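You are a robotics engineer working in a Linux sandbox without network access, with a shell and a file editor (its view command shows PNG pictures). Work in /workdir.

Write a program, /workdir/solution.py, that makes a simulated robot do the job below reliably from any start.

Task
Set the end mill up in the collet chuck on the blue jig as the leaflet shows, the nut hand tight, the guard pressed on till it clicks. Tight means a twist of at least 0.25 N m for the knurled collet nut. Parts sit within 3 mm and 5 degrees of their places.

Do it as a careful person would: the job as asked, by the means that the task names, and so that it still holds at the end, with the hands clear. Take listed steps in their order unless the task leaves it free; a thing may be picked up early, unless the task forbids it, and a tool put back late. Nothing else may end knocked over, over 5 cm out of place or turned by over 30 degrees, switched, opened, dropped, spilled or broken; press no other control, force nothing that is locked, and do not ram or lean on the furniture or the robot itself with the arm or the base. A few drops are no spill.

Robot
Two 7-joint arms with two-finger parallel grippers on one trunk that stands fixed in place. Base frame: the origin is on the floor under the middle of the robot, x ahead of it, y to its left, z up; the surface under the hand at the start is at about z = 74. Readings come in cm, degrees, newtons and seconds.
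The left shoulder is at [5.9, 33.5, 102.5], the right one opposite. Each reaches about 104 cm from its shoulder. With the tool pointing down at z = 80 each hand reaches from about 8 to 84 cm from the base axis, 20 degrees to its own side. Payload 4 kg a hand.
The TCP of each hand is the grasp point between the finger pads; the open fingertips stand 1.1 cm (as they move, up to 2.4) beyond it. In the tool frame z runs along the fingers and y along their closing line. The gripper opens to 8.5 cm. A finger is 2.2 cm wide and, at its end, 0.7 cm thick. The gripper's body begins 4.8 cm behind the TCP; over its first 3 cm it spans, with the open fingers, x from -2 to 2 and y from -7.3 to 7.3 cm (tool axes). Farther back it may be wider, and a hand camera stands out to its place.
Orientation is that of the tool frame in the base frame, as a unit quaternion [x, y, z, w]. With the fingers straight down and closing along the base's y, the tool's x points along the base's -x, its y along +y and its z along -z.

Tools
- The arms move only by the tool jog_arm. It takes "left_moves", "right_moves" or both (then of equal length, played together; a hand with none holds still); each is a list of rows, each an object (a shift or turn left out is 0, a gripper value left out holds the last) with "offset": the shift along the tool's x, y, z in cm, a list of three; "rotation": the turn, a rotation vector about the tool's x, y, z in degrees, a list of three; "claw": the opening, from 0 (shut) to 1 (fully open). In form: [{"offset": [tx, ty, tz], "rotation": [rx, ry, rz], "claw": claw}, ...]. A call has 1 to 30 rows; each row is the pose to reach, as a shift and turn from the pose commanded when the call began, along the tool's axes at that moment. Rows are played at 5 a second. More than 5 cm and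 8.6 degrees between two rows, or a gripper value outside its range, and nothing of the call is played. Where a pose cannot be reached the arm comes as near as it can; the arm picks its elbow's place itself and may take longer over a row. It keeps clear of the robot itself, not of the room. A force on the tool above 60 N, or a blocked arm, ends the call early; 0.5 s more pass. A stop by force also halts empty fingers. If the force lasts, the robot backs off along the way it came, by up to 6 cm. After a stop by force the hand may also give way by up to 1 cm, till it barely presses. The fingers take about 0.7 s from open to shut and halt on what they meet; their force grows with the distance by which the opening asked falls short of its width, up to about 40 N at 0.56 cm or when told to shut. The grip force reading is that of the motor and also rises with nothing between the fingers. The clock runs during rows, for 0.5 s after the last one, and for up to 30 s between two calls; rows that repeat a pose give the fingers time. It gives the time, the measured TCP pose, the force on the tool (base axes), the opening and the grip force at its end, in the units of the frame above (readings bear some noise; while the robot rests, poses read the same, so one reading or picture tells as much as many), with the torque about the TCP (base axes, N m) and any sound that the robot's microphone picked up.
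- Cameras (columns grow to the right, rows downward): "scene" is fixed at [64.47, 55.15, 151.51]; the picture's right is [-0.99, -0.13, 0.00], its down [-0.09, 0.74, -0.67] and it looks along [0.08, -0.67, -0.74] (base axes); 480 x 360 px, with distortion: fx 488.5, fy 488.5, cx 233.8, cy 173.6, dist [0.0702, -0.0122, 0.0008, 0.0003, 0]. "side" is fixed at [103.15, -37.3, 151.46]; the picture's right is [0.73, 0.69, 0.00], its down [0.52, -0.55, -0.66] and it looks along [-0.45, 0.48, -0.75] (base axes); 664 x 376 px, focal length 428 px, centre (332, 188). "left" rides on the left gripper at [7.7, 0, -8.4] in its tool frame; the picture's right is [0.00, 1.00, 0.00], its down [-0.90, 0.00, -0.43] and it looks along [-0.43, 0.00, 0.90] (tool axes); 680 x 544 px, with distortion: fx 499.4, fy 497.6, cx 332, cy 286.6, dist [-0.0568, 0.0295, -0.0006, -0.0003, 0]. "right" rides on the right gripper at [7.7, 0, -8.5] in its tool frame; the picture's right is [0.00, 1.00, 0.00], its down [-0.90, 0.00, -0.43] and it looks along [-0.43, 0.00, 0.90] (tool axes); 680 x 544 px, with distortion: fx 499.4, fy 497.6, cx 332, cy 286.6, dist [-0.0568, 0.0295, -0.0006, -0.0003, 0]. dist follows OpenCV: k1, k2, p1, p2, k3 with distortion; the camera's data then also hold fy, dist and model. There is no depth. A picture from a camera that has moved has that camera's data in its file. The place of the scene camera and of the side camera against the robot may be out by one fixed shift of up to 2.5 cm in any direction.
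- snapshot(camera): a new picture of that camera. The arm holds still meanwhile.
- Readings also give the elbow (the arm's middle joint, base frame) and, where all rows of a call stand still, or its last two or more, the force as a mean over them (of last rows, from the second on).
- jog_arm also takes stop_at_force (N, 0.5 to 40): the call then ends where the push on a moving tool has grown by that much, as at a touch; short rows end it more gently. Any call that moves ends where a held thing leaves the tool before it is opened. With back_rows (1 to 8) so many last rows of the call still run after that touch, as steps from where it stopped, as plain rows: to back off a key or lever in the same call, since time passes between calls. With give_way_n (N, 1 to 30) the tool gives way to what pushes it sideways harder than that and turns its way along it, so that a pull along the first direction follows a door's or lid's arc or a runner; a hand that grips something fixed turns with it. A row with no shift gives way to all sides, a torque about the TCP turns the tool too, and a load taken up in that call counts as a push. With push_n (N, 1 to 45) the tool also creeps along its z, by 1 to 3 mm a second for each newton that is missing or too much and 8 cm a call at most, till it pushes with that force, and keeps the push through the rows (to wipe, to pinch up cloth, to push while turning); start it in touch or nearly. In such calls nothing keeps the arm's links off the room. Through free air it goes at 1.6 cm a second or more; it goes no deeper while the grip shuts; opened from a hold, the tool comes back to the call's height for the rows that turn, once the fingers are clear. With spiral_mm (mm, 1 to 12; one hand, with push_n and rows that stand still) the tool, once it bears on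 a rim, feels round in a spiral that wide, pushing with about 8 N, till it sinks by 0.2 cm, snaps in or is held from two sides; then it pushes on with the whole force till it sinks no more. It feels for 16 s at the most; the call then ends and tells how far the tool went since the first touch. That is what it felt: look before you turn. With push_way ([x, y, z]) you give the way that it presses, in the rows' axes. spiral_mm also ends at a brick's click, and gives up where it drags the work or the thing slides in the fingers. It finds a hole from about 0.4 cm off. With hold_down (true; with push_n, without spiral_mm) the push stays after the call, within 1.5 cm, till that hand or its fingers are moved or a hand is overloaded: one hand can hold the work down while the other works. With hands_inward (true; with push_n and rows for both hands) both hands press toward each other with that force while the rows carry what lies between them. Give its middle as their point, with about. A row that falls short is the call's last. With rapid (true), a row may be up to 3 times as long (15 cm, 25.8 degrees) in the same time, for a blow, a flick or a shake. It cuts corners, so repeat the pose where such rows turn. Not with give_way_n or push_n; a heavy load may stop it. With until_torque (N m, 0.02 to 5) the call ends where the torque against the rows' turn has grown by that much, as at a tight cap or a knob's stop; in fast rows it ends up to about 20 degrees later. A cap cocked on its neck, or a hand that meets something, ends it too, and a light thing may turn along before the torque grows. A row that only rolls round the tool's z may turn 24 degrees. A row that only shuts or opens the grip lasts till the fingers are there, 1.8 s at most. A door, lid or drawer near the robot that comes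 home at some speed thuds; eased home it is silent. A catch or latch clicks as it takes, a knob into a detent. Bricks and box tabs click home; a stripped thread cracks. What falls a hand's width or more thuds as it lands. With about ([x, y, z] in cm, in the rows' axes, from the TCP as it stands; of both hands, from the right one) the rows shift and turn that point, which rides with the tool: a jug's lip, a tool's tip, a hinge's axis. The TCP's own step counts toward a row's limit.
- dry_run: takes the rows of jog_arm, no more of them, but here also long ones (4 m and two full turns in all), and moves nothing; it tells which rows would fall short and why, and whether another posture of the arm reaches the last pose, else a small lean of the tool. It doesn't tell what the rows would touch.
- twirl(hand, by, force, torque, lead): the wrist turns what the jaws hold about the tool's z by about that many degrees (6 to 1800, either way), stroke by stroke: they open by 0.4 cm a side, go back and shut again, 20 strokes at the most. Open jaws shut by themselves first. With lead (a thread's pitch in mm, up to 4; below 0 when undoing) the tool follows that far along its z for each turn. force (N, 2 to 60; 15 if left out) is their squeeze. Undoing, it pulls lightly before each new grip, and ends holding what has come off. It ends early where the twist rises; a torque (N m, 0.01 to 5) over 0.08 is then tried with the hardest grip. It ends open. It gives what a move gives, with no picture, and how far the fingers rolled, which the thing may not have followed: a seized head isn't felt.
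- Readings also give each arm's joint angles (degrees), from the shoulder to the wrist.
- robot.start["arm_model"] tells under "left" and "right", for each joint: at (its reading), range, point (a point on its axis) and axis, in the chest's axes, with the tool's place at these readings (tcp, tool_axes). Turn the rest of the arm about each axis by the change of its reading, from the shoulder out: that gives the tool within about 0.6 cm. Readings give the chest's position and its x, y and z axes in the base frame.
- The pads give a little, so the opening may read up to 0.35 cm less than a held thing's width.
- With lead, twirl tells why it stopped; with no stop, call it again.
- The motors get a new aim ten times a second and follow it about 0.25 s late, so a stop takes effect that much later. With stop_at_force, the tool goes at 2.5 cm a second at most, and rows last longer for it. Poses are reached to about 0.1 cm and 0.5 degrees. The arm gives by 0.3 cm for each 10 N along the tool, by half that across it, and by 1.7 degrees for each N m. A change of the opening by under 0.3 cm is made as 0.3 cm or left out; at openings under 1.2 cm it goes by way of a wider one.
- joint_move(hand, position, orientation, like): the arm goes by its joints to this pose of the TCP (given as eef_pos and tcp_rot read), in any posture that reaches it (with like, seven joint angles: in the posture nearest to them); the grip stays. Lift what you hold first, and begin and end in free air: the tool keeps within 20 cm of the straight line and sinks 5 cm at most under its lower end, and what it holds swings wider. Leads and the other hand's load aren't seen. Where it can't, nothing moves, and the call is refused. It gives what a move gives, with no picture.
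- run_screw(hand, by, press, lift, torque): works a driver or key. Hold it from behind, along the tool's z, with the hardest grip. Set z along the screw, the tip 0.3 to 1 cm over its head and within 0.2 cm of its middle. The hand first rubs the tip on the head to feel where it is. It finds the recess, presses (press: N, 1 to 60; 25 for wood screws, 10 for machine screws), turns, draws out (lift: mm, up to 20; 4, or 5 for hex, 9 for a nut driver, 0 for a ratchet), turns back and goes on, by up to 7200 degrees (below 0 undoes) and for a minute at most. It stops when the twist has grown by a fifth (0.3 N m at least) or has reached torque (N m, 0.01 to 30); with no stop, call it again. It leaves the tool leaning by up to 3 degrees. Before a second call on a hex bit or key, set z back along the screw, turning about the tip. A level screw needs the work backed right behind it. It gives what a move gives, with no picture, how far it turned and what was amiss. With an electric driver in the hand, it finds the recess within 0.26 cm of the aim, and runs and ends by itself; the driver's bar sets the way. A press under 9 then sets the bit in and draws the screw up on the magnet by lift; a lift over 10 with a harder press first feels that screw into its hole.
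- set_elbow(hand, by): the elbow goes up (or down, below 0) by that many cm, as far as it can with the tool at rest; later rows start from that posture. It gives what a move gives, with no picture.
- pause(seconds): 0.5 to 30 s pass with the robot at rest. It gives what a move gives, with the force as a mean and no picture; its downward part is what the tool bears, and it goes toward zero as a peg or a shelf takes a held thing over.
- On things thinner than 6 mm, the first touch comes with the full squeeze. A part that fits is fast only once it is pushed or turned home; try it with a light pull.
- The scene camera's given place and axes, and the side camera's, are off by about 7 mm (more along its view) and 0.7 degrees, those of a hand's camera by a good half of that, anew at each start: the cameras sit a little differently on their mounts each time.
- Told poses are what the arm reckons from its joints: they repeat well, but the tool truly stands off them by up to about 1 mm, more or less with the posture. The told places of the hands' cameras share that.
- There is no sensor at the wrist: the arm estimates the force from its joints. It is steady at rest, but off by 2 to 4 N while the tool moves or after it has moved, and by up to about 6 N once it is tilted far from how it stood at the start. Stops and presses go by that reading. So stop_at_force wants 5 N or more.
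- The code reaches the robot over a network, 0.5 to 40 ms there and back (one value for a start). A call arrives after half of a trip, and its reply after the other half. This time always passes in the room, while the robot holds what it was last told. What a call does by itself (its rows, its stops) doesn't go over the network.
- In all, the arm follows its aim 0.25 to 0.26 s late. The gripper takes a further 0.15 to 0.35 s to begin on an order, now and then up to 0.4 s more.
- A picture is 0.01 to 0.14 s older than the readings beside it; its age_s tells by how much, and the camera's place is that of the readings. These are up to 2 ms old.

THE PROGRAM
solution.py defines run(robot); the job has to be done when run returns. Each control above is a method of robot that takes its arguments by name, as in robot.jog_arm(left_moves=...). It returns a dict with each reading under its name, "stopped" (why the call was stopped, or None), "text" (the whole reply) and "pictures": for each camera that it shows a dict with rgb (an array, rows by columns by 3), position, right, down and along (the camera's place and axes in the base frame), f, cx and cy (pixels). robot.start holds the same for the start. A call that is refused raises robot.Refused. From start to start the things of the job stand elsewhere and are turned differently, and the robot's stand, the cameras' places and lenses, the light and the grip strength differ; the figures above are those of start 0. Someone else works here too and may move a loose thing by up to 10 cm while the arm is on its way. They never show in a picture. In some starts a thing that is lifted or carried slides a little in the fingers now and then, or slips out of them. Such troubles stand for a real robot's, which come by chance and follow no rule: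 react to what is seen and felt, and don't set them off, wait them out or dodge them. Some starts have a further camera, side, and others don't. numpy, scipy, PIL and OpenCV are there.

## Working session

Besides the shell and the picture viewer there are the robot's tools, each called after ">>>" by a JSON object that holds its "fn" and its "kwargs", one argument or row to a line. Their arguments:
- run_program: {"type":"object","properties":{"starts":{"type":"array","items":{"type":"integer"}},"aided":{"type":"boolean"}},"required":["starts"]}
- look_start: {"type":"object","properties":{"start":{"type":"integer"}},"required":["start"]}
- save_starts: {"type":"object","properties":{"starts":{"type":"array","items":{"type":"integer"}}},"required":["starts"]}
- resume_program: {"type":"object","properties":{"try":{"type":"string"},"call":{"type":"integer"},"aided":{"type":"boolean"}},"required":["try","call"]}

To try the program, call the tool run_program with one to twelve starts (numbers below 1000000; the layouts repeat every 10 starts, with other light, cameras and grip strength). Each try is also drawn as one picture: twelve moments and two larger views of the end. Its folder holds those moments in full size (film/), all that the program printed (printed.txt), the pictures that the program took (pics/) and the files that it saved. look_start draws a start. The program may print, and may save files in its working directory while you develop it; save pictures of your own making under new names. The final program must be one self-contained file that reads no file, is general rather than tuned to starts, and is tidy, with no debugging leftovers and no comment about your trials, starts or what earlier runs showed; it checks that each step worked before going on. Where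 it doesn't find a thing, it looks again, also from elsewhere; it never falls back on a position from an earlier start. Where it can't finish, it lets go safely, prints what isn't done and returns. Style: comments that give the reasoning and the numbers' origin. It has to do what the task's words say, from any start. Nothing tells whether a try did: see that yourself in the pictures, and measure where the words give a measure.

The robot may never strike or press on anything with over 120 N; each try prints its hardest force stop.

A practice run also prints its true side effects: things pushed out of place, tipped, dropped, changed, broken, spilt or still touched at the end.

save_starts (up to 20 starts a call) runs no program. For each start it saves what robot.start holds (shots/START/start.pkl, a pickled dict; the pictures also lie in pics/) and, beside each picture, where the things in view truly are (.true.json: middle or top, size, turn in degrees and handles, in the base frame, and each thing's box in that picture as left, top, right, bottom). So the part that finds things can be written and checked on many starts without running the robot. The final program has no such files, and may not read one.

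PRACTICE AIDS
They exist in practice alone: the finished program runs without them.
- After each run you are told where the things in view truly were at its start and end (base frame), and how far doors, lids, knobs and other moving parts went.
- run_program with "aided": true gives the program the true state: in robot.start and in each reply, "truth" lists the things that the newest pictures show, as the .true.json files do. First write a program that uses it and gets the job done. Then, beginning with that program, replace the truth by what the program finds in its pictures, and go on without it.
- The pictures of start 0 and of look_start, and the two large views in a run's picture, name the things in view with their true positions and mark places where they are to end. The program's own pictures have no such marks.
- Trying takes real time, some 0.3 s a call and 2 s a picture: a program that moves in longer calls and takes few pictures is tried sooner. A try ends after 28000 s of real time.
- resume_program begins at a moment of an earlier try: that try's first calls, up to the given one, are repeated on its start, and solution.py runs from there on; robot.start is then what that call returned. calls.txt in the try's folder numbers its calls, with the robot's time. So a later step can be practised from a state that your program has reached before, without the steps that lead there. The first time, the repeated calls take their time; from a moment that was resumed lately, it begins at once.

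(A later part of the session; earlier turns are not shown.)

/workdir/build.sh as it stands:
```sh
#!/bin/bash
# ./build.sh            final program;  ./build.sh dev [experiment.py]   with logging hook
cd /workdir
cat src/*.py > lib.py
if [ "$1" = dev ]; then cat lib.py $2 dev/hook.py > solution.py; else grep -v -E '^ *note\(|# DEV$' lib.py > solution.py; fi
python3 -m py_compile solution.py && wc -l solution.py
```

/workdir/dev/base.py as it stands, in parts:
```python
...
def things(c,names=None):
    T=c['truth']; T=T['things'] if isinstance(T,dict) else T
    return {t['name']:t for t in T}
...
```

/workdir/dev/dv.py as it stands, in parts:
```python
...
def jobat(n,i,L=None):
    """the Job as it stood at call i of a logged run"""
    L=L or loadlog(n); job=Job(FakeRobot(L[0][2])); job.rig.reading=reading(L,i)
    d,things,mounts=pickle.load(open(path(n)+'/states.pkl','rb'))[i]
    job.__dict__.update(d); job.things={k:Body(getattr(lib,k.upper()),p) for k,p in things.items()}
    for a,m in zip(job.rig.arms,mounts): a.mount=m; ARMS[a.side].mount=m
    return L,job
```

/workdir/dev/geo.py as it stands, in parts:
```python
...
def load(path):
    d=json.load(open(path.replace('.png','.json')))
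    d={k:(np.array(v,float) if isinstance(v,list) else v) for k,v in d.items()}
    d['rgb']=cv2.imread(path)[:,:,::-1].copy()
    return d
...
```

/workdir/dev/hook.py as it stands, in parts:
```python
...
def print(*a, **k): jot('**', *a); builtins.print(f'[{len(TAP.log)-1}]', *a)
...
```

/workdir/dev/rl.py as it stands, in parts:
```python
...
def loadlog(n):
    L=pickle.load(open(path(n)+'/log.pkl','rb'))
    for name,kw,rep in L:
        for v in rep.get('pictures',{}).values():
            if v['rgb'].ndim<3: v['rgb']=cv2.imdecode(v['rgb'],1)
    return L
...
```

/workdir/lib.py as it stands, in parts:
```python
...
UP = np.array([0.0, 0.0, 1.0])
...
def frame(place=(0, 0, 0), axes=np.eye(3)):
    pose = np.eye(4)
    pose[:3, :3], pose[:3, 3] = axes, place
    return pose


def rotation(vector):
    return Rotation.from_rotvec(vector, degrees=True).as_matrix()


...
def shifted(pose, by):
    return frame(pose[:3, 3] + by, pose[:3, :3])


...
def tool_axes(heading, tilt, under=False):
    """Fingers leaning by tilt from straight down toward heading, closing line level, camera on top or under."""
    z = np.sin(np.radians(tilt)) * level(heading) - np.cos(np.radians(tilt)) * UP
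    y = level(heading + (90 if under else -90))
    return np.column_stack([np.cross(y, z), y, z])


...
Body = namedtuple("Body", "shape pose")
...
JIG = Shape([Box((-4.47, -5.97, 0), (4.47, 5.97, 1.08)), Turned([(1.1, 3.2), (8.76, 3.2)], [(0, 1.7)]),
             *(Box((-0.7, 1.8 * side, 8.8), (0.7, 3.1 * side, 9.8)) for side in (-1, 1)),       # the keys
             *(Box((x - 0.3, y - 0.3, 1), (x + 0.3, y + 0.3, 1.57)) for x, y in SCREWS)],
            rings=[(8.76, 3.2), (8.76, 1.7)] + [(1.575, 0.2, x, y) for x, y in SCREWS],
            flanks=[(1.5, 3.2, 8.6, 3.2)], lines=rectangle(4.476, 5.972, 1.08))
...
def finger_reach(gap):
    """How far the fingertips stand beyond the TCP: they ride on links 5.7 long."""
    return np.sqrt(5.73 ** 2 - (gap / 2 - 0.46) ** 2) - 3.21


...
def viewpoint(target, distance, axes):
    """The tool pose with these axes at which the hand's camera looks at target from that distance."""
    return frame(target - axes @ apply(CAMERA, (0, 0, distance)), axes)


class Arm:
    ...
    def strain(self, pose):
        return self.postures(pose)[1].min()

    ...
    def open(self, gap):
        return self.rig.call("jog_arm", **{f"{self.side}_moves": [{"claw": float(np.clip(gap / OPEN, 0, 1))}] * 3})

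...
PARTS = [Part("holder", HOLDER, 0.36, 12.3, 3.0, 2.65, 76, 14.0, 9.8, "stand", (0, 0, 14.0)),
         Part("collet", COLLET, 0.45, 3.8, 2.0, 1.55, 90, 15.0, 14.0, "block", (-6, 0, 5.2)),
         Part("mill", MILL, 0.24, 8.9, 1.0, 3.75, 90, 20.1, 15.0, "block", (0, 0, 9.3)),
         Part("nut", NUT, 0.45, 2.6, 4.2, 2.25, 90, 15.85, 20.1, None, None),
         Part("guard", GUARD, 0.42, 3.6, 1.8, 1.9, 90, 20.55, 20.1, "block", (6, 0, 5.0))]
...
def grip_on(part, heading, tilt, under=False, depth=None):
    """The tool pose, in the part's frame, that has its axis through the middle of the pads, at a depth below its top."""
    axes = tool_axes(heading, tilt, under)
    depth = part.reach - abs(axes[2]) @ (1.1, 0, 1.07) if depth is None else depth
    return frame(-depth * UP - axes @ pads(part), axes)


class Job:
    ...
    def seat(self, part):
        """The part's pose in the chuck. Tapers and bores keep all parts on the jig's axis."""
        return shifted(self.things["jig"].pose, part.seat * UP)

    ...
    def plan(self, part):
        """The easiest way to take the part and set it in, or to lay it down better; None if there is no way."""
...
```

```bash
cd /workdir && cat src/40_vision.py
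```

```text
# --------------------------------------------------------------------------- seeing

class View:
    """One picture, freed of distortion, with its camera's pose and the hands that stand in it."""

    def __init__(self, picture, side, hands):
        self.lens = np.array([[picture["f"], 0, picture["cx"]],
                              [0, picture.get("fy", picture["f"]), picture["cy"]], [0, 0, 1.0]])
        rgb = np.asarray(picture["rgb"], np.float32)
        self.size = np.array(rgb.shape[1::-1])
        maps = cv2.initUndistortRectifyMap(self.lens, np.array(picture.get("dist", np.zeros(5)), float),
                                           None, self.lens, rgb.shape[1::-1], cv2.CV_32FC1)
        self.rgb = np.clip(cv2.remap(rgb, *maps, cv2.INTER_CUBIC, borderMode=cv2.BORDER_REPLICATE), 0, 255)
        axes = np.column_stack([picture["right"], picture["down"], picture["along"]])
        self.told = frame(picture["position"], Rotation.from_matrix(axes).as_matrix())
        self.pose, self.side = self.told, side
        # The camera's reading is finer than the tool's, so the own hand is placed from it.
        self.hands = [Body(hands[0].shape, self.told @ inverse(CAMERA)), hands[1]]

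        # Edges as the colour structure tensor: its trace is the squared contrast, and the complex
        # number (xx - yy) + 2i xy carries twice the edge's direction. Neither depends on which side
        # is the brighter one, which on shiny metal changes with the view.
        smooth = cv2.GaussianBlur(np.sqrt(self.rgb + 20), (0, 0), 1.0)
        dy, dx = np.gradient(smooth, axis=(0, 1))
        self.contrast = (dx * dx + dy * dy).sum(2)
        self.doubled = ((dx + 1j * dy) ** 2).sum(2).astype(np.complex64)
        # The median stands for the camera's grain and the wood's figure; an edge has to beat both.
        self.edginess = self.doubled / (self.contrast + 9 * np.median(self.contrast))

    def project(self, points, pose=None):
        """Pixels of points of the base frame, as complex numbers: column + i row."""
        local = apply(inverse(self.pose if pose is None else pose), points) @ self.lens.T
        return (local[..., 0] + 1j * local[..., 1]) / np.maximum(local[..., 2], 0.1)

    def point_at(self, pixels, height):
        """Where the rays through these pixels reach a height."""
        pixels = np.asarray(pixels)
        rays = np.stack([pixels.real, pixels.imag, np.ones(pixels.shape)], -1)
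        rays = rays @ (self.pose[:3, :3] @ np.linalg.inv(self.lens)).T
        return self.pose[:3, 3] + rays * ((height - self.pose[2, 3]) / rays[..., 2:])

    def contains(self, pixels, margin=4):
        return ((pixels.real > margin) & (pixels.real < self.size[0] - margin - 1)
                & (pixels.imag > margin) & (pixels.imag < self.size[1] - margin - 1))

    def outline(self, body, others):
        """The body's visible edge points (base frame), their normals and their lengths in the picture."""
        eye = self.pose[:3, 3]
        points, onward = body.shape.outline(apply(inverse(body.pose), eye))
        points, onward = apply(body.pose, points), onward @ body.pose[:3, :3].T
        seen = self.contains(self.project(points)) & (points[:, 2] > TABLE - 0.3)
        seen[seen] = ~hidden(points[seen], eye, [body, *others, *self.hands])
        points, onward = points[seen], onward[seen]
        along = self.project(points + onward / 2) - self.project(points - onward / 2)
        # Rings seen edge-on cover each other; a square of 3 pixels holds 5 pixels of outline at most.
        _, square = np.unique(np.round(self.project(points) / 3), return_inverse=True)
        crowding = np.maximum(np.bincount(square, abs(along)) / 5, 1)[square]
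        return points, 1j * along / (abs(along) + 1e-9), abs(along) / crowding

    def agreement(self, pixels, normals):
        """1 where a clear edge with that normal runs through the pixel, 0 on plain ground, -1 across an edge."""
        columns = np.clip(np.rint(pixels.real).astype(int), 0, self.size[0] - 1)
        rows = np.clip(np.rint(pixels.imag).astype(int), 0, self.size[1] - 1)
        return (self.edginess[rows, columns] * np.conj(normals) ** 2).real * self.contains(pixels, 1)

    def without(self, bodies):
        """A copy in which the hands, the outlines of these bodies and all that is tall of them are rubbed out."""
        coarse = np.add.outer(1j * np.arange(3, self.size[1], 6), np.arange(3, self.size[0], 6))
        known = hidden(self.point_at(coarse.ravel(), TABLE + 2.8), self.pose[:3, 3], self.hands + bodies)
        known = cv2.resize(known.reshape(coarse.shape).astype(np.uint8), tuple(self.size))
        for body in bodies:
            pixels = self.project(self.outline(body, bodies)[0])
            known[pixels.imag.astype(int), pixels.real.astype(int)] = 1
        view = copy.copy(self)
        view.edginess = self.edginess * (cv2.dilate(known, np.ones((5, 5), np.uint8)) == 0)
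        return view

    def matches(self, body, others, reach):
        """Pairs each outline point with the nearest clear edge within reach pixels along its normal."""
        points, normals, lengths = self.outline(body, others)
        offsets = steps(reach + 0.5, 0.5)
        probes = self.project(points)[:, None] + normals[:, None] * offsets
        where = [probes.imag, probes.real]
        strength = np.sqrt(np.maximum(0, map_coordinates(self.contrast, where, order=1) + (
            map_coordinates(self.doubled, where, order=1) * np.conj(normals[:, None]) ** 2).real))
        before, here, after = strength[:, :-2], strength[:, 1:-1], strength[:, 2:]
        merit = np.maximum(self.agreement(probes[:, 1:-1], normals[:, None]), 0) * (here >= before) * (here > after)
        best = np.arange(len(points)), (merit * np.exp(-(offsets[1:-1] / reach) ** 2)).argmax(1)
        peak = 0.25 * (before - after)[best] / np.minimum((before - 2 * here + after)[best], -1e-9)
        found = probes[:, 1:-1][best] + normals * np.clip(peak, -0.5, 0.5)
        return Matches(apply(inverse(body.pose), points), found, normals, merit[best] ** 2 * lengths / 3)


class Matches(namedtuple("Matches", "points pixels normals weights")):
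    def misses(self, view, pose, camera=None):
        """How many pixels the outline of a body at this pose lies off the edges found."""
        return ((view.project(apply(pose, self.points), camera) - self.pixels) * np.conj(self.normals)).real


def settle(misses, weights, change, stiffness):
    """Gauss-Newton on the misses, with a pull of the unknowns toward zero.

    Misses well over 0.7 px lose their weight (Cauchy), so a wrongly paired edge hardly counts.
    """
    nudges = 1e-3 * np.eye(len(change))
    off = misses(change)
    slopes = np.array([misses(change + nudge) - off for nudge in nudges]) * 1e3
    for softness in (4, 2, 1, 0.7, 0.7, 0.7):
        pull = slopes * weights / (1 + (off / softness) ** 2)
        change = change - np.linalg.solve(pull @ slopes.T + stiffness * np.eye(len(change)),
                                          pull @ off + stiffness * change)
        off = misses(change)
    return change


def scores(views, body, others, shifts=np.zeros((1, 3))):
    """The mean agreement along the body's outline in the views, for each shift of the body."""
    total, length = np.zeros(len(shifts)), 30.0     # the head start keeps scraps of outline from scoring
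    for view in views:
        points, normals, lengths = view.outline(body, others)
        total += view.agreement(view.project(points + shifts[:, None]), normals) @ lengths
        length += lengths.sum()
    return total / length


def search(views, shape, poses, shifts, others):
    """The best of the poses, each tried at all the shifts, and its score."""
    table = np.array([scores(views, Body(shape, pose), others, shifts) for pose in poses])
    which, shift = np.unravel_index(table.argmax(), table.shape)
    return shifted(poses[which], shifts[shift]), table.max()


def refine(views, body, others, slack, about=None):
    """Fits the body's pose to the edges next to its outline; gives the pose and its score.

    slack: how far the body may be expected to shift along and turn about three axes: those of
    the frame about, else those of the base frame through the body's origin.
    """
    start, slack = body.pose, np.array(slack, float)
    about = frame(start[:3, 3]) if about is None else about

    def posed(change):
        change = change * slack
        return about @ frame(change[:3], rotation(change[3:])) @ inverse(about) @ start

    change = np.zeros(6)
    for reach in (4, 3, 2):
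        pairs = [view.matches(Body(body.shape, posed(change)), others, reach) for view in views]
        change = settle(lambda x: np.concatenate([found.misses(view, posed(x)) for view, found in zip(views, pairs)]),
                        np.concatenate([found.weights for found in pairs]), change, 1)
    return posed(change), scores(views, Body(body.shape, posed(change)), others)[0]


def fit_on_table(views, body, others, reach=0.5):
    """The best fit of a thing that rests on the table, within reach of where it is thought to be."""
    middle = apply(body.pose, body.shape.middle)
    step = np.degrees(0.12 / body.shape.radius)
    poses = [turned(body.pose, turn * UP, middle) for turn in steps(2 * step, step)]
    pose, _ = search(views, body.shape, poses, grid((level(0), reach, 0.1), (level(90), reach, 0.1)), others)
    return refine(views, Body(body.shape, pose), others, [0.3, 0.3, 0.05, 0.01, 0.01, 3], frame(middle))


def sweep(view, shape, rest, period, others, count, place=(0, 0), reach=np.inf):
    """Looks over the table, or over what is within reach of a place, for a thing; gives the likeliest poses.

    rest is its pose on the table at the origin; period is the turn after which it looks the same.
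    Its outline from above is slid over a plan of the picture's edges, at each heading in turn.
    """
    points, onward = shape.outline(apply(inverse(rest), 200 * UP))
    points, onward = apply(rest, points), onward @ rest[:3, :3].T @ [1, 1j, 0]
    seen = ~hidden(points, 200 * UP, [Body(shape, rest)])
    height = np.median(points[seen, 2])
    seen &= abs(points[:, 2] - height) < 1.2            # edges at other heights shift with the view
    points, onward = points[seen] @ [1, 1j, 0], onward[seen]

    step = max(0.12, shape.radius / 35)
    plan = np.add.outer(1j * np.arange(-30, 30, step), np.arange(-27, 27, step)) + view.pose[:3, 3] @ [1, 1j, 0]
    pixels = view.project(np.stack([plan.real, plan.imag, np.full(plan.shape, height)], -1))
    along_y, along_x = np.gradient(pixels)
    blur = 0.4 * np.median(abs(along_x))
    edges = view.without(others).edginess
    edges = sum(factor * cv2.remap(cv2.GaussianBlur(half, (0, 0), blur), pixels.real.astype(np.float32),
                                   pixels.imag.astype(np.float32), cv2.INTER_LINEAR)
                for factor, half in ((1, edges.real), (1j, edges.imag)))
    slope = np.conj(np.sqrt(edges))                     # the edges' directions, from the picture into the plan
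    edges = abs(edges) * np.exp(2j * np.angle((slope * along_x).real + 1j * (slope * along_y).real))
    edges = (edges * (plan.real > TABLE_FRONT)).astype(np.complex64)

    half = int(abs(points).max() / step) + 2
    best, best_heading = np.zeros(plan.shape), np.zeros(plan.shape)
    for heading in np.arange(0, period, np.degrees(2 / half)):
        turn = np.exp(1j * np.radians(heading))
        cells = np.rint(points * turn / step) + half * (1 + 1j)
        stencil = np.zeros((2 * half + 1,) * 2, np.complex64)
        np.add.at(stencil, (cells.imag.astype(int), cells.real.astype(int)), (1j * turn * onward) ** 2 / (abs(onward) + 1e-9))
        stencil /= np.maximum(abs(stencil) / step, 1)   # rings seen edge-on cover each other; they count once
        total = cv2.filter2D(edges.real, -1, stencil.real) + cv2.filter2D(edges.imag, -1, stencil.imag)
        best_heading[total > best] = heading
        best = np.maximum(best, total)

    poses = []
    best[abs(plan - complex(*place)) > reach] = 0
    while len(poses) < count and best.any():
        cell = np.unravel_index(best.argmax(), best.shape)
        poses.append(frame((plan[cell].real, plan[cell].imag, 0), rotation(best_heading[cell] * UP)) @ rest)
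        best[abs(plan - plan[cell]) < 0.6 * shape.radius] = 0
    return poses


def credible(view, shape, fits, others):
    """The fits (pose, score) that can be true, the best first.

    A scrap at the picture's rim fits any corner, and two things can't be in one place, but for
    an end that dips into one of the block's holes.
    """
    def possible(skin):
        return (view.contains(view.project(skin)).mean() > 0.85 and skin[:, 2].min() > TABLE - 0.35
                and (distances(skin, others) < -0.25).mean() < 0.15
                and distances((skin.min(0) + skin.max(0))[None] / 2, others)[0] > 0.2)

    return sorted((fit for fit in fits if possible(apply(fit[0], shape.skin))), key=lambda fit: -fit[1])


def distinct(shape, fits):
    """The fits, the best first, without those that only echo a better one close by."""
    kept = []
    for pose, score in sorted(fits, key=lambda fit: -fit[1]):
        middle = apply(pose, shape.middle)
        if all(np.linalg.norm(middle - apply(other, shape.middle)) > 0.7 * shape.radius for other, _ in kept):
            kept.append((pose, score))
    return kept


def resting(shape, tilt):
    """The pose of a shape on the table, its middle over the origin and its axis tilted from upright toward x."""
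    axes = rotation([0, tilt, 0])
    return frame(np.r_[-(axes @ shape.middle)[:2], TABLE - (shape.skin @ axes[2]).min()], axes)


def flipped(shape, pose):
    """The pose with the ends changed round."""
    return turned(pose, 180 * pose[:3, 1], apply(pose, shape.middle))


def respin(view, shape, pose, others, reach=90):
    """The holder's pose, turned about its axis so that its slots fit; the other parts are round.

    The view has to be from above: from the side, a shift of 0.1 cm looks like a turn of 3 degrees.
    """
    if shape is not HOLDER:
        return pose
    spun, _ = search([view], shape, [pose @ frame(axes=rotation(spin * UP)) for spin in steps(reach, 2)], grid(), others)
    spun, _ = refine([view], Body(shape, spun), others, [0.1, 0.1, 0.02, 0.01, 0.01, 3], spun)
    return pose @ frame(axes=rotation(turn_of(pose[:3, :3].T @ spun[:3, :3]) * UP))


def fit_standing(views, shape, place, reach, others):
    """The fits within reach of a place of a part that stands on either end: on the table, a plate or the block."""
    feet = grid((level(0), reach, 0.15), (level(90), reach, 0.15)) + np.r_[place, TABLE]
    for height in (0.8, 1.08, 2.6):                 # felt for a little under their tops, which are known to 0.15 cm
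        feet[distances(feet * (1, 1, 0) + (TABLE + 0.85 * height) * UP, others) < 0, 2] = TABLE + height
    feet = feet[distances(feet + UP, others) > 0.4] - np.r_[place, TABLE]
    if not len(feet):
        return []
    bare = [view.without(others) for view in views]
    poses = [search(bare, shape, [shifted(resting(shape, tilt), np.r_[place, 0])], feet, [])[0] for tilt in (0, 180)]
    return [fit_on_table(views, Body(shape, pose), others, 0.1) for pose in poses]


def fit_propped(views, shape, poses, shifts, others):
    """The best fit of a part that leans on something: coarsely among the poses and shifts, then finely."""
    pose, _ = search(views, shape, poses, shifts, others)
    step = np.degrees(0.12 / shape.radius)
    poses = [turned(pose, turn, apply(pose, shape.middle)) for turn in grid(*((axis, 2 * step, step) for axis in pose[:3, :2].T))]
    pose, _ = search(views, shape, poses, grid(*((axis, 0.3, 0.1) for axis in np.eye(3))), others)
    pose, score = refine(views, Body(shape, respin(views[0], shape, pose, others)), others,
                         [0.2, 0.2, 0.2, 3, 3, 3], frame(apply(pose, shape.middle)))
    return pose, score - 0.04                       # with more freedom to fit, it has to fit better


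def fit_lying(views, shape, pose, others):
    """The fits of a part that shows at this pose in the first view: flat on the table, or on or against something."""
    pose, score = fit_on_table([views[0].without(others)], Body(shape, pose), [])
    if score < 0.2:                                 # no better than bare wood
        return []
    fits = [fit_on_table(views, Body(shape, respin(views[0], shape, pose, others)), others, 0.2)]
    if distances(apply(pose, shape.skin), others).min() < 1.5:
        middle = apply(pose, shape.middle)
        ray, side = unit(views[0].pose[:3, 3] - middle), unit(np.cross(UP, pose[:3, 2]))
        poses = [shifted(turned(pose, tilt * side, middle), 3.6 * ray) for tilt in steps(45, 5)]
        shifts = grid((ray, 1.8, 0.2), (np.cross(side, UP), shape.radius / 4, 0.2), (side, 0.2, 0.1)) - 1.8 * ray
        pose, score = fit_propped(views, shape, poses, shifts, others)
        if distances(apply(pose, shape.skin), others).min() < 0.35:
            fits.append((pose, score))
    return fits


def fit_cocked(views, shape, pose, pivot, others):
    """The best fit of a part that has caught aslant; upright it would be at pose, and it leans about pivot (its own z)."""
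    leans = [lean for lean in grid((level(0), 56, 8), (level(90), 56, 8)) if np.linalg.norm(lean) < 62]
    return fit_propped(views, shape, [turned(pose, lean, apply(pose, pivot * UP)) for lean in leans],
                       grid(*((axis, 0.8, 0.2) for axis in np.eye(3))), others)


def spot(views, shape, lying, place, reach, others):
    """The fits of a loose part near a place, however it has come to rest. The first view is from above."""
    fits = fit_standing(views, shape, place, reach, others)
    for pose in sweep(views[0], shape, resting(shape, lying), 180 if lying == 90 else 360, others, 9, place, 1.5 * reach):
        fits += fit_lying(views, shape, pose, others)
    return credible(views[0], shape, fits, others)


def flutes(views, pose):
    """How strongly the upper third of a mill at this pose is banded across.

    Its flutes give 0.1 to 0.5, as the light falls; its shank or a straight edge gives about 0.03.
    """
    bands, lengths = [], []
    for view in views:
        pixels = view.project(apply(pose, np.outer(np.linspace(-3, -0.3, 40), UP)))
        along = pixels[-1] - pixels[0]
        square, slanting = (view.agreement(pixels, along / abs(along) * turn) for turn in (1, 1j ** 0.5))
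        bands.append(np.median(square + np.hypot(square, slanting)) / 2)
        lengths.append(abs(along))
    return np.average(bands, weights=lengths)


def register(view, body, others):
    """Shifts the view, with its hand, till a body whose pose is known lies on its edges in it.

    That takes out what the arm reckons wrongly in this posture, some 0.1 cm.
    """
    start, change = view.pose, np.zeros(3)
    for reach in (4, 2):
        found = view.matches(body, others, reach)
        change = settle(lambda x: found.misses(view, body.pose, shifted(start, 0.1 * x)), found.weights, change, 2)
        view.pose = shifted(start, 0.1 * change)
    view.hands[0] = Body(view.hands[0].shape, shifted(view.hands[0].pose, 0.1 * change))
    return view


def calibrate(views, jig):
    """Fits the jig's pose and each camera's seat on its hand to views that show the jig.

    A camera sits off its told place by the same amount in all views. Its own fingers, close by,
    give its place; the jig, which stands still while it is seen from all sides, gives its aim.
    Returns the jig's pose and the seats by side.
    """
    sides = sorted({view.side for view in views})
    # The unknowns in units of their spread: the jig's place and heading; per camera 0.5 cm and
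    # 0.5 degrees; per view 0.06 cm for what the arm reckons wrongly in that posture.
    spread = np.r_[1, 1, 0.3, 3, np.full(6 * len(sides), 0.5), np.full(3 * len(views), 0.06)]

    def unpack(change):
        placing, seats, errors = np.split(change * spread, [4, 4 + 6 * len(sides)])
        mounts = {side: frame(shift, rotation(turn)) for side, (shift, turn) in zip(sides, seats.reshape(-1, 2, 3))}
        return shifted(turned(jig, placing[3] * UP, jig[:3, 3]), placing[:3]), mounts, errors.reshape(-1, 3)

    def misses(change):
        pose, mounts, errors = unpack(change)
        return np.concatenate([found.misses(view, seen, view.told @ mounts[view.side])
                               for view, error, pair in zip(views, errors, pairs)
                               for found, seen in zip(pair, (shifted(pose, -error), view.hands[0].pose))])

    def shift_to(view, body, reach, step):
        """How far from its pose, within reach cm, the body shows in the view; and its score there."""
        right, down, along = view.pose[:3, :3].T
        poses = [shifted(body.pose, depth * along) for depth in steps(reach, 3 * step)]
        pose, score = search([view], body.shape, poses, grid((right, reach, step), (down, reach, step)), [])
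        return pose[:3, 3] - body.pose[:3, 3], score

    change = np.zeros(len(spread))
    for number, side in enumerate(sides):
        tries = [(view, *shift_to(view, view.hands[0], 1.3, 0.05)) for view in views if view.side == side]
        view, shift, _ = max(tries, key=lambda found: found[2])
        change[4 + 6 * number:][:3] = -shift @ view.pose[:3, :3] / 0.5
    for reach in (1.8, 0.2, 0):
        pose, mounts, errors = unpack(change)
        pairs = []
        for view, error in zip(views, errors):
            view.pose = view.told @ mounts[view.side]
            seen = shifted(pose, -error)
            seen = shifted(seen, shift_to(view, Body(JIG, seen), reach, 0.1)[0])
            pairs.append([view.matches(body, [], 3) for body in (Body(JIG, seen), view.hands[0])])
        change = settle(misses, np.concatenate([found.weights for pair in pairs for found in pair]), change, 2)
    pose, mounts, errors = unpack(change)
    for view, error in zip(views, errors):
        view.pose = shifted(view.told @ mounts[view.side], error)
    return pose, mounts
```

```bash
cd /workdir && ./build.sh && sed -n 1,60p dev/dv.py; cat py
```

```text
1653 solution.py
"""offline views + overlays"""
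from rl import *
from lib import *
import lib,time
class FA:
    def __init__(s,side): s.side=side; s.mount=np.eye(4)
ARMS={'left':FA('left'),'right':FA('right')}
def hands(r): return [Body(hand_shape(round(r[s+'_finger_gap'],2)),frame(r[s+'_eef_pos'],Rotation.from_quat(r[s+'_tcp_rot']).as_matrix())) for s in('left','right')]
def mk(L,i):
    side=L[i][1]['camera']; v=View(pic(L,i),side,hands(reading(L,i))[::1 if side=='left' else -1]); v.pose=v.told@ARMS[v.side].mount; v.i=i; return v
def overlay(v,bodies,others=(),size=None,sc=3,mid=None,text=''):
    P=[v.outline(b,[o for o in list(others)+list(bodies) if o is not b]) for b in bodies]
    px=np.concatenate([v.project(p[0]) for p in P]); nm=np.concatenate([p[1] for p in P]); ag=v.agreement(px,nm)
    if mid is None: mid=(px.real.min()+px.real.max())/2+1j*(px.imag.min()+px.imag.max())/2 if len(px) else 340+270j
    if size is None: size=max(np.ptp(px.real),np.ptp(px.imag))+30 if len(px) else 400; sc=480/size
    W=int(size*sc); M=np.array([[sc,0,W/2-sc*mid.real],[0,sc,W/2-sc*mid.imag]])
    im=cv2.warpAffine(v.rgb,M,(W,W),flags=cv2.INTER_CUBIC); im=np.clip(255*(np.maximum(im,0)/255)**.75,0,255).astype(np.uint8)
    for p,a in zip(px,ag):
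        q=M@[p.real,p.imag,1]; cv2.circle(im,(int(q[0]*16),int(q[1]*16)),16,(0,255,0) if a>.4 else (255,0,0),-1,cv2.LINE_AA,4)
    if getattr(v,'pose')[2,1]>0.3: im=im[::-1,::-1].copy()
    cv2.putText(im,f"{getattr(v,'i','')} {text}",(3,14),0,0.5,(255,255,0),1); return im
def showmount():
    for a in ARMS.values(): print(a.side,a.mount[:3,3],turn_of(a.mount[:3,:3]))

def cal(L,idx):
    for a in ARMS.values(): a.mount=np.eye(4)
    V=[mk(L,i) for i in idx]; jig,m=calibrate(V,frame((73.3,2.2,74)))
    for k in m: ARMS[k].mount=m[k]
    print('jig',jig[:3,3],heading_of(jig[:3,0]),np.array([scores([v],Body(JIG,jig),[])[0] for v in V]),np.array([scores([v],Body(v.hands[0].shape,shifted(v.hands[0].pose,v.pose[:3,3]-(v.told@m[v.side])[:3,3])),[])[0] for v in V])); showmount(); return jig
def calc(n,idx=None):
    import os
    L=loadlog(n); f=f'/tmp/cal{n}.pkl'
    if idx is not None or not os.path.exists(f):
        jig=cal(L,idx); pickle.dump((jig,{k:a.mount for k,a in ARMS.items()}),open(f,'wb'))
    jig,m=pickle.load(open(f,'rb'))
    for k in m: ARMS[k].mount=m[k]
    return L,jig
class FakeRobot:
    class Refused(Exception): pass
    def __init__(s,start): s.start=start
def jobat(n,i,L=None):
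    """the Job as it stood at call i of a logged run"""
    L=L or loadlog(n); job=Job(FakeRobot(L[0][2])); job.rig.reading=reading(L,i)
    d,things,mounts=pickle.load(open(path(n)+'/states.pkl','rb'))[i]
    job.__dict__.update(d); job.things={k:Body(getattr(lib,k.upper()),p) for k,p in things.items()}
    for a,m in zip(job.rig.arms,mounts): a.mount=m; ARMS[a.side].mount=m
    return L,job
#!/bin/bash
cd /workdir; PYTHONPATH=$PYTHONPATH:/workdir/dev:/workdir OMP_NUM_THREADS=1 OPENBLAS_NUM_THREADS=1 exec python3 "$@"
```

```bash
cd /workdir && cat > /tmp/j1.py <<'E'
from dv import *
L=loadlog('runs/035_start53')
for jx,jy,yaw in [(73,2,0),(69,2,0),(76,2,0),(78,2,0),(80,2,0),(73,-4,10),(73,8,-10),(76,6,15),(76,-3,-15),(73,2,45),(73,2,90)]:
    L,job=jobat('runs/035_start53',40,L)
    job.things['jig']=Body(JIG,frame((jx,jy,74),rotation(yaw*UP)))
    jig=job.things['jig'].pose
    cal=[arm.strain(viewpoint(jig[:3,3]+7*UP,d,tool_axes(-h*arm.outward,t,u))) for arm in job.rig.arms for d,h,t,u in ((20,30,25,False),(26,0,45,False),(24,85,25,True))]
    post=[arm.strain(job.post(arm)) for arm in job.rig.arms]
    insp=[max(arm.strain(viewpoint(job.seat(p)[:3,3]-UP,21,tool_axes(-25*arm.outward,55))) for p in PARTS) for arm in job.rig.arms]
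    nut=PARTS[3]; seat=shifted(job.seat(nut),-.3*UP); R=job.rig.right
    ti=[R.strain(shifted(frame(seat[:3,3])@grip_on(nut,h,28),z*UP)) for h,z in ((30,9),(30,0),(75,0),(-15,0))]
    top=job.seat(PARTS[4])[:3,3]; axes=tool_axes(25,25)
    pr=R.strain(shifted(frame(top-axes@(-0.8,0,finger_reach(0)),axes),3*UP))
    pl=[]
    for p in PARTS:
        if p.name in job.things:
            q=job.plan(p); pl.append(np.inf if q is None else q.cost)
    np.set_printoptions(precision=1,suppress=True,linewidth=200)
    print((jx,jy,yaw),'cal',np.array(cal),'post',np.array(post),'insp',np.array(insp),'tight',np.array(ti),'press %.1f'%pr,'plans',np.array(pl),flush=True)
E
time ./py /tmp/j1.py; python3 - <<'E'
import json,glob,pickle
for s in range(20):
    d=pickle.load(open(f'/workdir/shots/{s}/start.pkl','rb'))
    print(s,d['chest position'],[round(x,4) for x in d['chest axes'][0]],d['left_eef_pos'],d['right_eef_pos'])
E
```

```text
(73, 2, 0) cal [0.1 0.6 0.  0.1 0.5 0. ] post [0.5 0.7] insp [1.3 1.2] tight [0.1 0.1 0.  0.8] press 0.1 plans [4.4 7.2 4.7 5.1 6.1]
(69, 2, 0) cal [0.1 0.6 0.  0.1 0.5 0. ] post [0.7 0.9] insp [1.4 1.2] tight [0.1 0.1 0.  0.4] press 0.1 plans [4.3 7.2 4.6 5.7 6. ]
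(76, 2, 0) cal [0.1 0.5 0.1 0.1 0.5 2. ] post [0.3 0.5] insp [1.3 1.1] tight [0.1 0.1 0.1 3.5] press 0.1 plans [5.  7.4 5.8 5.  8.4]
(78, 2, 0) cal [0.1 0.5 inf 0.1 0.5 inf] post [0.2 0.4] insp [1.2 1.2] tight [0.1 0.1 inf inf] press 1.3 plans [6.5 9.1 6.6 7.1 8.5]
(80, 2, 0) cal [0.1 0.5 inf 0.1 0.5 inf] post [0.1 0.2] insp [1.3 1.2] tight [0.4 0.1 inf inf] press inf plans [6.7 9.2 6.7 7.2 8.7]
(73, -4, 10) cal [0.1 0.5 0.  0.1 0.6 0. ] post [0.8 0.4] insp [1.1 1.3] tight [0.1 0.1 0.  0.2] press 0.1 plans [4.9 7.3 4.7 5.2 6. ]
(73, 8, -10) cal [0.1 0.6 0.  0.1 0.7 0. ] post [0.4 1.1] insp [1.5 1. ] tight [0.1 0.1 0.  inf] press 0.4 plans [4.3 7.3 6.  5.  8.4]
(76, 6, 15) cal [0.1 0.6 0.  0.1 0.5 inf] post [0.2 0.7] insp [1.3 1.1] tight [0.1 0.1 3.1 inf] press 2.9 plans [4.3 9.  6.6 7.1 8.4]
(76, -3, -15) cal [0.1 0.5 1.4 0.1 0.5 0.3] post [0.6 0.3] insp [1.1 1.3] tight [0.1 0.1 0.  0.2] press 0.1 plans [7.  7.3 4.7 5.  6.6]
(73, 2, 45) cal [0.1 0.6 0.  0.1 0.5 0. ] post [0.5 0.7] insp [1.3 1.2] tight [0.1 0.1 0.  0.8] press 0.1 plans [4.3 7.2 4.7 4.9 6.1]
(73, 2, 90) cal [0.1 0.6 0.  0.1 0.5 0. ] post [0.5 0.7] insp [1.3 1.2] tight [0.1 0.1 0.  0.8] press 0.1 plans [5.2 7.2 4.7 5.3 6.1]
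0 [0.01, 0.01, 102.48] [1.0, -0.0002, 0.0] [49.91, 21.54, 103.97] [49.47, -22.6, 102.11]
1 [-0.01, 0.01, 102.49] [1.0, -0.0002, 0.0] [43.42, 15.09, 111.25] [41.42, -20.03, 110.07]
2 [0.01, -0.01, 102.49] [1.0, -0.0002, 0.0] [44.74, 10.63, 104.99] [46.25, -28.54, 108.99]
3 [0.01, 0.01, 102.47] [1.0, -0.0002, 0.0] [44.99, 9.59, 112.45] [46.68, -27.8, 105.19]
4 [0.0, 0.0, 102.48] [1.0, -0.0002, 0.0] [53.23, 10.87, 102.04] [52.27, -34.66, 102.31]
5 [0.01, 0.02, 102.49] [1.0, -0.0002, 0.0] [43.8, 13.87, 111.86] [47.32, -26.68, 105.68]
6 [-0.01, -0.01, 102.47] [1.0, -0.0002, 0.0] [45.43, 7.4, 108.14] [44.89, -30.62, 105.3]
7 [-0.02, -0.01, 102.49] [1.0, -0.0002, 0.0] [43.42, 15.17, 110.83] [47.18, -27.0, 105.93]
8 [0.01, 0.01, 102.48] [1.0, -0.0002, 0.0] [45.28, 7.92, 105.93] [38.7, -24.87, 110.84]
9 [-0.0, 0.01, 102.47] [1.0, -0.0002, 0.0] [44.81, 10.39, 104.4] [39.03, -24.26, 112.25]
10 [0.0, 0.01, 102.49] [1.0, -0.0002, 0.0] [44.5, 11.52, 110.72] [48.28, -25.15, 106.97]
11 [-0.01, 0.01, 102.47] [1.0, -0.0002, 0.0] [43.87, 13.72, 110.23] [45.75, -29.37, 105.05]
12 [-0.0, 0.01, 102.48] [1.0, -0.0002, 0.0] [44.73, 10.52, 107.97] [46.13, -28.69, 103.86]
13 [-0.03, 0.01, 102.48] [1.0, -0.0002, 0.0] [45.14, 8.56, 106.85] [45.93, -29.07, 109.65]
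14 [0.01, 0.0, 102.48] [1.0, -0.0002, 0.0] [44.99, 9.36, 111.46] [46.88, -27.52, 103.43]
15 [-0.01, 0.0, 102.49] [1.0, -0.0002, 0.0] [43.63, 14.41, 106.97] [48.36, -24.8, 105.73]
16 [0.01, 0.01, 102.46] [1.0, -0.0002, 0.0] [44.7, 10.85, 105.59] [43.79, -32.21, 106.65]
17 [-0.01, -0.02, 102.47] [1.0, -0.0002, 0.0] [45.13, 8.82, 104.69] [44.7, -30.96, 103.86]
18 [-0.01, -0.0, 102.5] [1.0, -0.0002, 0.0] [45.06, 9.39, 108.01] [41.26, -20.33, 112.69]
19 [-0.0, -0.01, 102.48] [1.0, -0.0002, 0.0] [44.59, 11.22, 110.63] [41.93, -18.89, 109.36]
real	6m29.574s
user	5m49.548s
sys	0m3.951s
```

```bash
cd /workdir && ./build.sh && python3 dev/lint.py 2>&1 | tail -5; grep -n "note(\|DEV\|import " solution.py; cp solution.py kept/v2_candidate.py
```

```text
1653 solution.py
unused def run
1654 lines
5:import contextlib
6:import copy
7:import functools
8:import itertools
9:import re
10:from collections import Counter, namedtuple
12:import cv2
13:import numpy as np
14:from scipy.ndimage import map_coordinates
15:from scipy.spatial.transform import Rotation
```

>>> {"fn": "run_program", "kwargs": {
  "starts": [165,166,167,168,169,170,171,172,173,174,175,176],
  "aided": false
}}

```text
start 165: the program ran to its end; ended at 971 s after 443 calls; force stops 0; side effects: none; picture: runs/040_start165/film.png
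truly, at the start (base frame, cm): taper holder middle [60.3, 9.2, 81.8], turned -76.0 degrees; collet middle [71.1, -17.0, 77.3], turned -60.0 degrees; long end mill middle [74.1, -22.2, 78.8], turned -60.0 degrees; knurled collet nut middle [60.9, -13.2, 75.3], turned -106.0 degrees; tip guard middle [77.1, -27.4, 77.2], turned -60.0 degrees; holder stand middle [60.3, 9.2, 78.4], turned -111.0 degrees; collet block middle [74.1, -22.2, 75.3], turned -60.0 degrees
truly, at the end (base frame, cm): taper holder middle [73.0, 2.0, 81.8], turned -89.0 degrees; collet middle [73.0, 2.0, 87.1], turned 1.0 degrees; long end mill middle [73.0, 2.0, 89.6], turned -41.0 degrees; knurled collet nut middle [73.0, 2.0, 88.1], turned -78.0 degrees; tip guard middle [73.0, 2.0, 92.7], turned -50.0 degrees; holder stand middle [60.2, 9.3, 78.4], turned -111.0 degrees; collet block middle [74.1, -22.3, 75.3], turned -60.0 degrees
To put the holder in place: the holder does not sit right.
To put the holder in place: the holder does not sit right.
To put the holder in place: the holder does not sit right.
Done.

start 166: the program ran to its end; ended at 719 s after 303 calls; force stops 0; side effects: none; picture: runs/040_start166/film.png
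truly, at the start (base frame, cm): taper holder middle [59.8, 10.0, 81.8], turned -61.0 degrees; collet middle [71.9, -20.1, 77.3], turned -87.0 degrees; long end mill middle [72.2, -26.1, 78.8], turned -87.0 degrees; knurled collet nut middle [63.5, -18.1, 75.3], turned -114.0 degrees; tip guard middle [72.5, -32.1, 77.2], turned -87.0 degrees; collet block middle [72.2, -26.1, 75.3], turned -87.0 degrees; holder stand middle [59.8, 10.0, 78.4], turned -96.0 degrees
truly, at the end (base frame, cm): taper holder middle [73.0, 2.0, 81.8], turned -92.0 degrees; collet middle [73.0, 2.0, 87.1], turned 1.0 degrees; long end mill middle [73.0, 2.0, 89.6], turned -78.0 degrees; knurled collet nut middle [73.0, 2.0, 88.1], turned -167.0 degrees; tip guard middle [73.0, 2.0, 92.7], turned -78.0 degrees; collet block middle [72.1, -26.0, 75.3], turned -87.0 degrees; holder stand middle [59.7, 10.0, 78.4], turned -96.0 degrees; leaflet middle [89.1, 14.4, 87.3], turned -74.0 degrees
To put the nut in place: the nut is no longer where it was.
Done.

start 167: the program ran to its end; ended at 640 s after 272 calls; force stops 0; side effects: none; picture: runs/040_start167/film.png
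truly, at the start (base frame, cm): taper holder middle [68.9, 16.4, 81.8], turned -74.0 degrees; collet middle [69.4, -20.4, 77.3], turned -64.0 degrees; long end mill middle [72.1, -25.8, 78.8], turned -64.0 degrees; knurled collet nut middle [68.1, -11.4, 75.3], turned -129.0 degrees; tip guard middle [74.7, -31.2, 77.2], turned -64.0 degrees; holder stand middle [68.9, 16.4, 78.4], turned -109.0 degrees
truly, at the end (base frame, cm): taper holder middle [73.0, 2.0, 81.8], turned -88.0 degrees; collet middle [73.0, 2.0, 87.1], turned 11.0 degrees; long end mill middle [73.0, 2.0, 89.6], turned -53.0 degrees; knurled collet nut middle [73.0, 2.0, 88.1], turned -159.0 degrees; tip guard middle [73.0, 2.0, 92.7], turned -44.0 degrees; holder stand middle [68.8, 16.4, 78.4], turned -109.0 degrees; collet block middle [72.0, -25.7, 75.3], turned -64.0 degrees
Done.

start 168: the program ran to its end; ended at 678 s after 286 calls; force stops 0; side effects: none; picture: runs/040_start168/film.png
truly, at the start (base frame, cm): taper holder middle [63.8, 19.0, 81.8], turned -46.0 degrees; collet middle [71.0, -13.8, 77.3], turned -98.0 degrees; long end mill middle [70.1, -19.7, 78.8], turned -98.0 degrees; knurled collet nut middle [56.5, -14.6, 75.3], turned -81.0 degrees; tip guard middle [69.3, -25.7, 77.2], turned -98.0 degrees; holder stand middle [63.8, 19.0, 78.4], turned -81.0 degrees
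truly, at the end (base frame, cm): taper holder middle [73.0, 2.0, 81.8], turned -89.0 degrees; collet middle [73.0, 2.0, 87.1], turned -119.0 degrees; long end mill middle [73.0, 2.0, 89.6], turned -96.0 degrees; knurled collet nut middle [73.0, 2.0, 88.1], turned -43.0 degrees; tip guard middle [73.0, 2.0, 92.7], turned -98.0 degrees; holder stand middle [63.7, 19.0, 78.4], turned -81.0 degrees; collet block middle [70.1, -19.8, 75.3], turned -98.0 degrees
To put the nut in place: the nut is no longer where it was.
Done.

start 169: the program ran to its end; ended at 736 s after 294 calls; force stops 0; side effects: none; picture: runs/040_start169/film.png
truly, at the start (base frame, cm): taper holder middle [60.8, 16.1, 81.8], turned -77.0 degrees; collet middle [73.4, -14.5, 77.3], turned -106.0 degrees; long end mill middle [71.8, -20.3, 78.8], turned -106.0 degrees; knurled collet nut middle [56.0, -6.5, 75.3], turned -89.0 degrees; tip guard middle [70.2, -26.1, 77.2], turned -106.0 degrees; holder stand middle [60.8, 16.1, 78.4], turned -112.0 degrees; collet block middle [71.8, -20.3, 75.3], turned -106.0 degrees
truly, at the end (base frame, cm): taper holder middle [73.0, 2.0, 81.8], turned -90.0 degrees; collet middle [73.1, 1.9, 87.1], turned -120.0 degrees; long end mill middle [73.1, 1.9, 89.6], turned -105.0 degrees; knurled collet nut middle [73.0, 2.0, 88.1], turned -74.0 degrees; tip guard middle [73.1, 1.9, 92.7], turned -106.0 degrees; holder stand middle [60.6, 16.4, 78.4], turned -111.0 degrees; collet block middle [71.7, -20.3, 75.3], turned -106.0 degrees
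To put the holder in place: the holder slipped out of the fingers.
Done.

start 170: the program ran to its end; ended at 646 s after 280 calls; force stops 0; side effects: none; picture: runs/040_start170/film.png
truly, at the start (base frame, cm): taper holder middle [74.9, 21.2, 81.8], turned -26.0 degrees; collet middle [68.7, -11.5, 77.3], turned -83.0 degrees; long end mill middle [69.5, -17.4, 78.8], turned -83.0 degrees; knurled collet nut middle [59.6, -6.4, 75.3], turned -118.0 degrees; tip guard middle [70.2, -23.4, 77.2], turned -83.0 degrees; collet block middle [69.5, -17.4, 75.3], turned -83.0 degrees; holder stand middle [74.9, 21.2, 78.4], turned -61.0 degrees
truly, at the end (base frame, cm): taper holder middle [73.0, 2.0, 81.8], turned -88.0 degrees; collet middle [73.0, 2.0, 87.1], turned 2.0 degrees; long end mill middle [73.0, 2.0, 89.6], turned -81.0 degrees; knurled collet nut middle [73.0, 2.0, 88.1], turned -99.0 degrees; tip guard middle [73.0, 2.0, 92.7], turned -83.0 degrees; collet block middle [69.3, -17.4, 75.3], turned -83.0 degrees; holder stand middle [74.8, 21.2, 78.4], turned -61.0 degrees
Done.

start 171: the program ran to its end; ended at 6883 s after 1606 calls; force stops 0; side effects: chuck collet on the floor; picture: runs/040_start171/film.png
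truly, at the start (base frame, cm): taper holder middle [73.4, 25.1, 81.8], turned -70.0 degrees; collet middle [69.5, -16.3, 77.3], turned -78.0 degrees; long end mill middle [70.7, -22.2, 78.8], turned -78.0 degrees; knurled collet nut middle [57.8, -5.0, 75.3], turned -102.0 degrees; tip guard middle [71.9, -28.1, 77.2], turned -78.0 degrees; collet block middle [70.7, -22.2, 75.3], turned -78.0 degrees; holder stand middle [73.4, 25.1, 78.4], turned -105.0 degrees
truly, at the end (base frame, cm): taper holder middle [73.0, 1.9, 81.8], turned -91.0 degrees; collet middle [-6.6, -32.4, 1.0], turned -85.0 degrees; long end mill middle [70.7, -22.3, 78.8], turned -79.0 degrees; knurled collet nut middle [57.8, -5.0, 75.3], turned -102.0 degrees; tip guard middle [71.9, -28.2, 77.2], turned -79.0 degrees; holder stand middle [73.1, 25.2, 78.4], turned -105.0 degrees; collet block middle [70.7, -22.3, 75.3], turned -79.0 degrees; leaflet middle [96.9, 15.3, 87.3], turned -95.0 degrees
To put the holder in place: the holder slipped out of the fingers.
To put the holder in place: the holder slipped out of the fingers.
To put the collet in place: the collet slipped out of the fingers.
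To put the collet in place: the right arm does not get to [72.  1. 93.].
To put the collet in place: the collet slipped out of the fingers.
To put the collet in place: the jaws missed the collet.
To put the collet in place: there is no room to take the collet.
To put the collet in place: the collet is no longer where it was.
To find the collet: the collet is not to be seen.
To find the collet: the collet is not to be seen.
To put the collet in place: the collet is no longer where it was.
To find the collet: the collet is not to be seen.
To find the collet: the collet is not to be seen.
Not done: find the collet, put the collet in place, put the mill in place, put the nut in place, tighten the nut, put the guard in place, press the guard on.

start 172: the program ran to its end; ended at 646 s after 282 calls; force stops 0; side effects: none; picture: runs/040_start172/film.png
truly, at the start (base frame, cm): taper holder middle [61.9, 11.6, 81.8], turned -78.0 degrees; collet middle [73.5, -10.9, 77.3], turned -96.0 degrees; long end mill middle [72.9, -16.9, 78.8], turned -96.0 degrees; knurled collet nut middle [65.1, -18.5, 75.3], turned -63.0 degrees; tip guard middle [72.4, -22.9, 77.2], turned -96.0 degrees; holder stand middle [61.9, 11.6, 78.4], turned -113.0 degrees
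truly, at the end (base frame, cm): taper holder middle [73.0, 2.0, 81.8], turned -88.0 degrees; collet middle [73.0, 2.0, 87.1], turned -117.0 degrees; long end mill middle [73.0, 2.0, 89.6], turned -94.0 degrees; knurled collet nut middle [73.0, 2.0, 88.1], turned -25.0 degrees; tip guard middle [73.0, 2.0, 92.7], turned -95.0 degrees; holder stand middle [61.8, 11.7, 78.4], turned -113.0 degrees; collet block middle [72.9, -16.9, 75.3], turned -95.0 degrees
Done.

start 173: the program ran to its end; ended at 796 s after 341 calls; force stops 0; side effects: none; picture: runs/040_start173/film.png
truly, at the start (base frame, cm): taper holder middle [59.3, 8.9, 81.8], turned -52.0 degrees; collet middle [75.5, -14.8, 77.3], turned -99.0 degrees; long end mill middle [74.6, -20.7, 78.8], turned -99.0 degrees; knurled collet nut middle [65.1, -7.9, 75.3], turned -117.0 degrees; tip guard middle [73.6, -26.6, 77.2], turned -99.0 degrees; holder stand middle [59.3, 8.9, 78.4], turned -87.0 degrees; collet block middle [74.6, -20.7, 75.3], turned -99.0 degrees
truly, at the end (base frame, cm): taper holder middle [73.0, 1.9, 81.8], turned -89.0 degrees; collet middle [73.0, 1.9, 87.1], turned -104.0 degrees; long end mill middle [73.0, 2.0, 89.6], turned -98.0 degrees; knurled collet nut middle [73.0, 1.9, 88.1], turned -89.0 degrees; tip guard middle [73.0, 2.0, 92.7], turned -98.0 degrees; holder stand middle [59.3, 8.9, 78.4], turned -87.0 degrees; collet block middle [74.5, -20.7, 75.3], turned -99.0 degrees
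To put the nut in place: the nut is no longer where it was.
To put the nut in place: the nut slipped out of the fingers.
Done.

start 174: the program ran to its end; ended at 684 s after 304 calls; force stops 0; side effects: none; picture: runs/040_start174/film.png
truly, at the start (base frame, cm): taper holder middle [71.7, 22.3, 81.8], turned -89.0 degrees; collet middle [70.7, -13.5, 77.3], turned -98.0 degrees; long end mill middle [69.9, -19.4, 78.8], turned -98.0 degrees; knurled collet nut middle [62.1, -22.7, 75.3], turned -81.0 degrees; tip guard middle [69.1, -25.4, 77.2], turned -98.0 degrees; holder stand middle [71.7, 22.3, 78.4], turned -124.0 degrees; collet block middle [69.9, -19.4, 75.3], turned -98.0 degrees
truly, at the end (base frame, cm): taper holder middle [73.0, 2.0, 81.8], turned -91.0 degrees; collet middle [73.1, 1.9, 87.1], turned -120.0 degrees; long end mill middle [73.1, 1.9, 89.6], turned -99.0 degrees; knurled collet nut middle [73.0, 2.0, 88.1], turned -46.0 degrees; tip guard middle [73.1, 1.9, 92.7], turned -108.0 degrees; holder stand middle [71.7, 22.3, 78.4], turned -124.0 degrees; collet block middle [69.9, -19.4, 75.3], turned -98.0 degrees
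To put the nut in place: the nut is no longer where it was.
Done.

start 175: the program ran to its end; ended at 629 s after 276 calls; force stops 0; side effects: none; picture: runs/040_start175/film.png
truly, at the start (base frame, cm): taper holder middle [60.3, 9.2, 81.8], turned -76.0 degrees; collet middle [71.1, -17.0, 77.3], turned -60.0 degrees; long end mill middle [74.1, -22.2, 78.8], turned -60.0 degrees; knurled collet nut middle [60.9, -13.2, 75.3], turned -106.0 degrees; tip guard middle [77.1, -27.4, 77.2], turned -60.0 degrees; holder stand middle [60.3, 9.2, 78.4], turned -111.0 degrees; collet block middle [74.1, -22.2, 75.3], turned -60.0 degrees
truly, at the end (base frame, cm): taper holder middle [73.0, 2.0, 81.8], turned -89.0 degrees; collet middle [73.0, 2.0, 87.1], turned 17.0 degrees; long end mill middle [73.0, 2.0, 89.6], turned -50.0 degrees; knurled collet nut middle [73.0, 2.0, 88.1], turned -65.0 degrees; tip guard middle [73.0, 2.0, 92.7], turned -51.0 degrees; holder stand middle [60.1, 9.3, 78.4], turned -111.0 degrees; collet block middle [74.0, -22.2, 75.3], turned -60.0 degrees
Done.

start 176: the program ran to its end; ended at 966 s after 360 calls; force stops 0; side effects: none; picture: runs/040_start176/film.png
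truly, at the start (base frame, cm): taper holder middle [59.8, 10.0, 81.8], turned -61.0 degrees; collet middle [71.9, -20.1, 77.3], turned -87.0 degrees; long end mill middle [72.2, -26.1, 78.8], turned -87.0 degrees; knurled collet nut middle [63.5, -18.1, 75.3], turned -114.0 degrees; tip guard middle [72.5, -32.1, 77.2], turned -87.0 degrees; holder stand middle [59.8, 10.0, 78.4], turned -96.0 degrees
truly, at the end (base frame, cm): taper holder middle [73.0, 2.0, 81.8], turned -90.0 degrees; collet middle [73.0, 1.9, 87.1], turned 30.0 degrees; long end mill middle [73.0, 2.0, 89.6], turned -66.0 degrees; knurled collet nut middle [73.0, 2.0, 88.1], turned 169.0 degrees; tip guard middle [73.0, 2.0, 92.7], turned -80.0 degrees; collet block middle [72.2, -26.1, 75.3], turned -87.0 degrees; holder stand middle [59.7, 10.1, 78.4], turned -97.0 degrees; leaflet middle [89.1, 14.4, 87.3], turned -74.0 degrees
To put the holder in place: the holder slipped out of the fingers.
To put the nut in place: the nut slipped out of the fingers.
To put the nut in place: the nut slipped out of the fingers.
Done.
```

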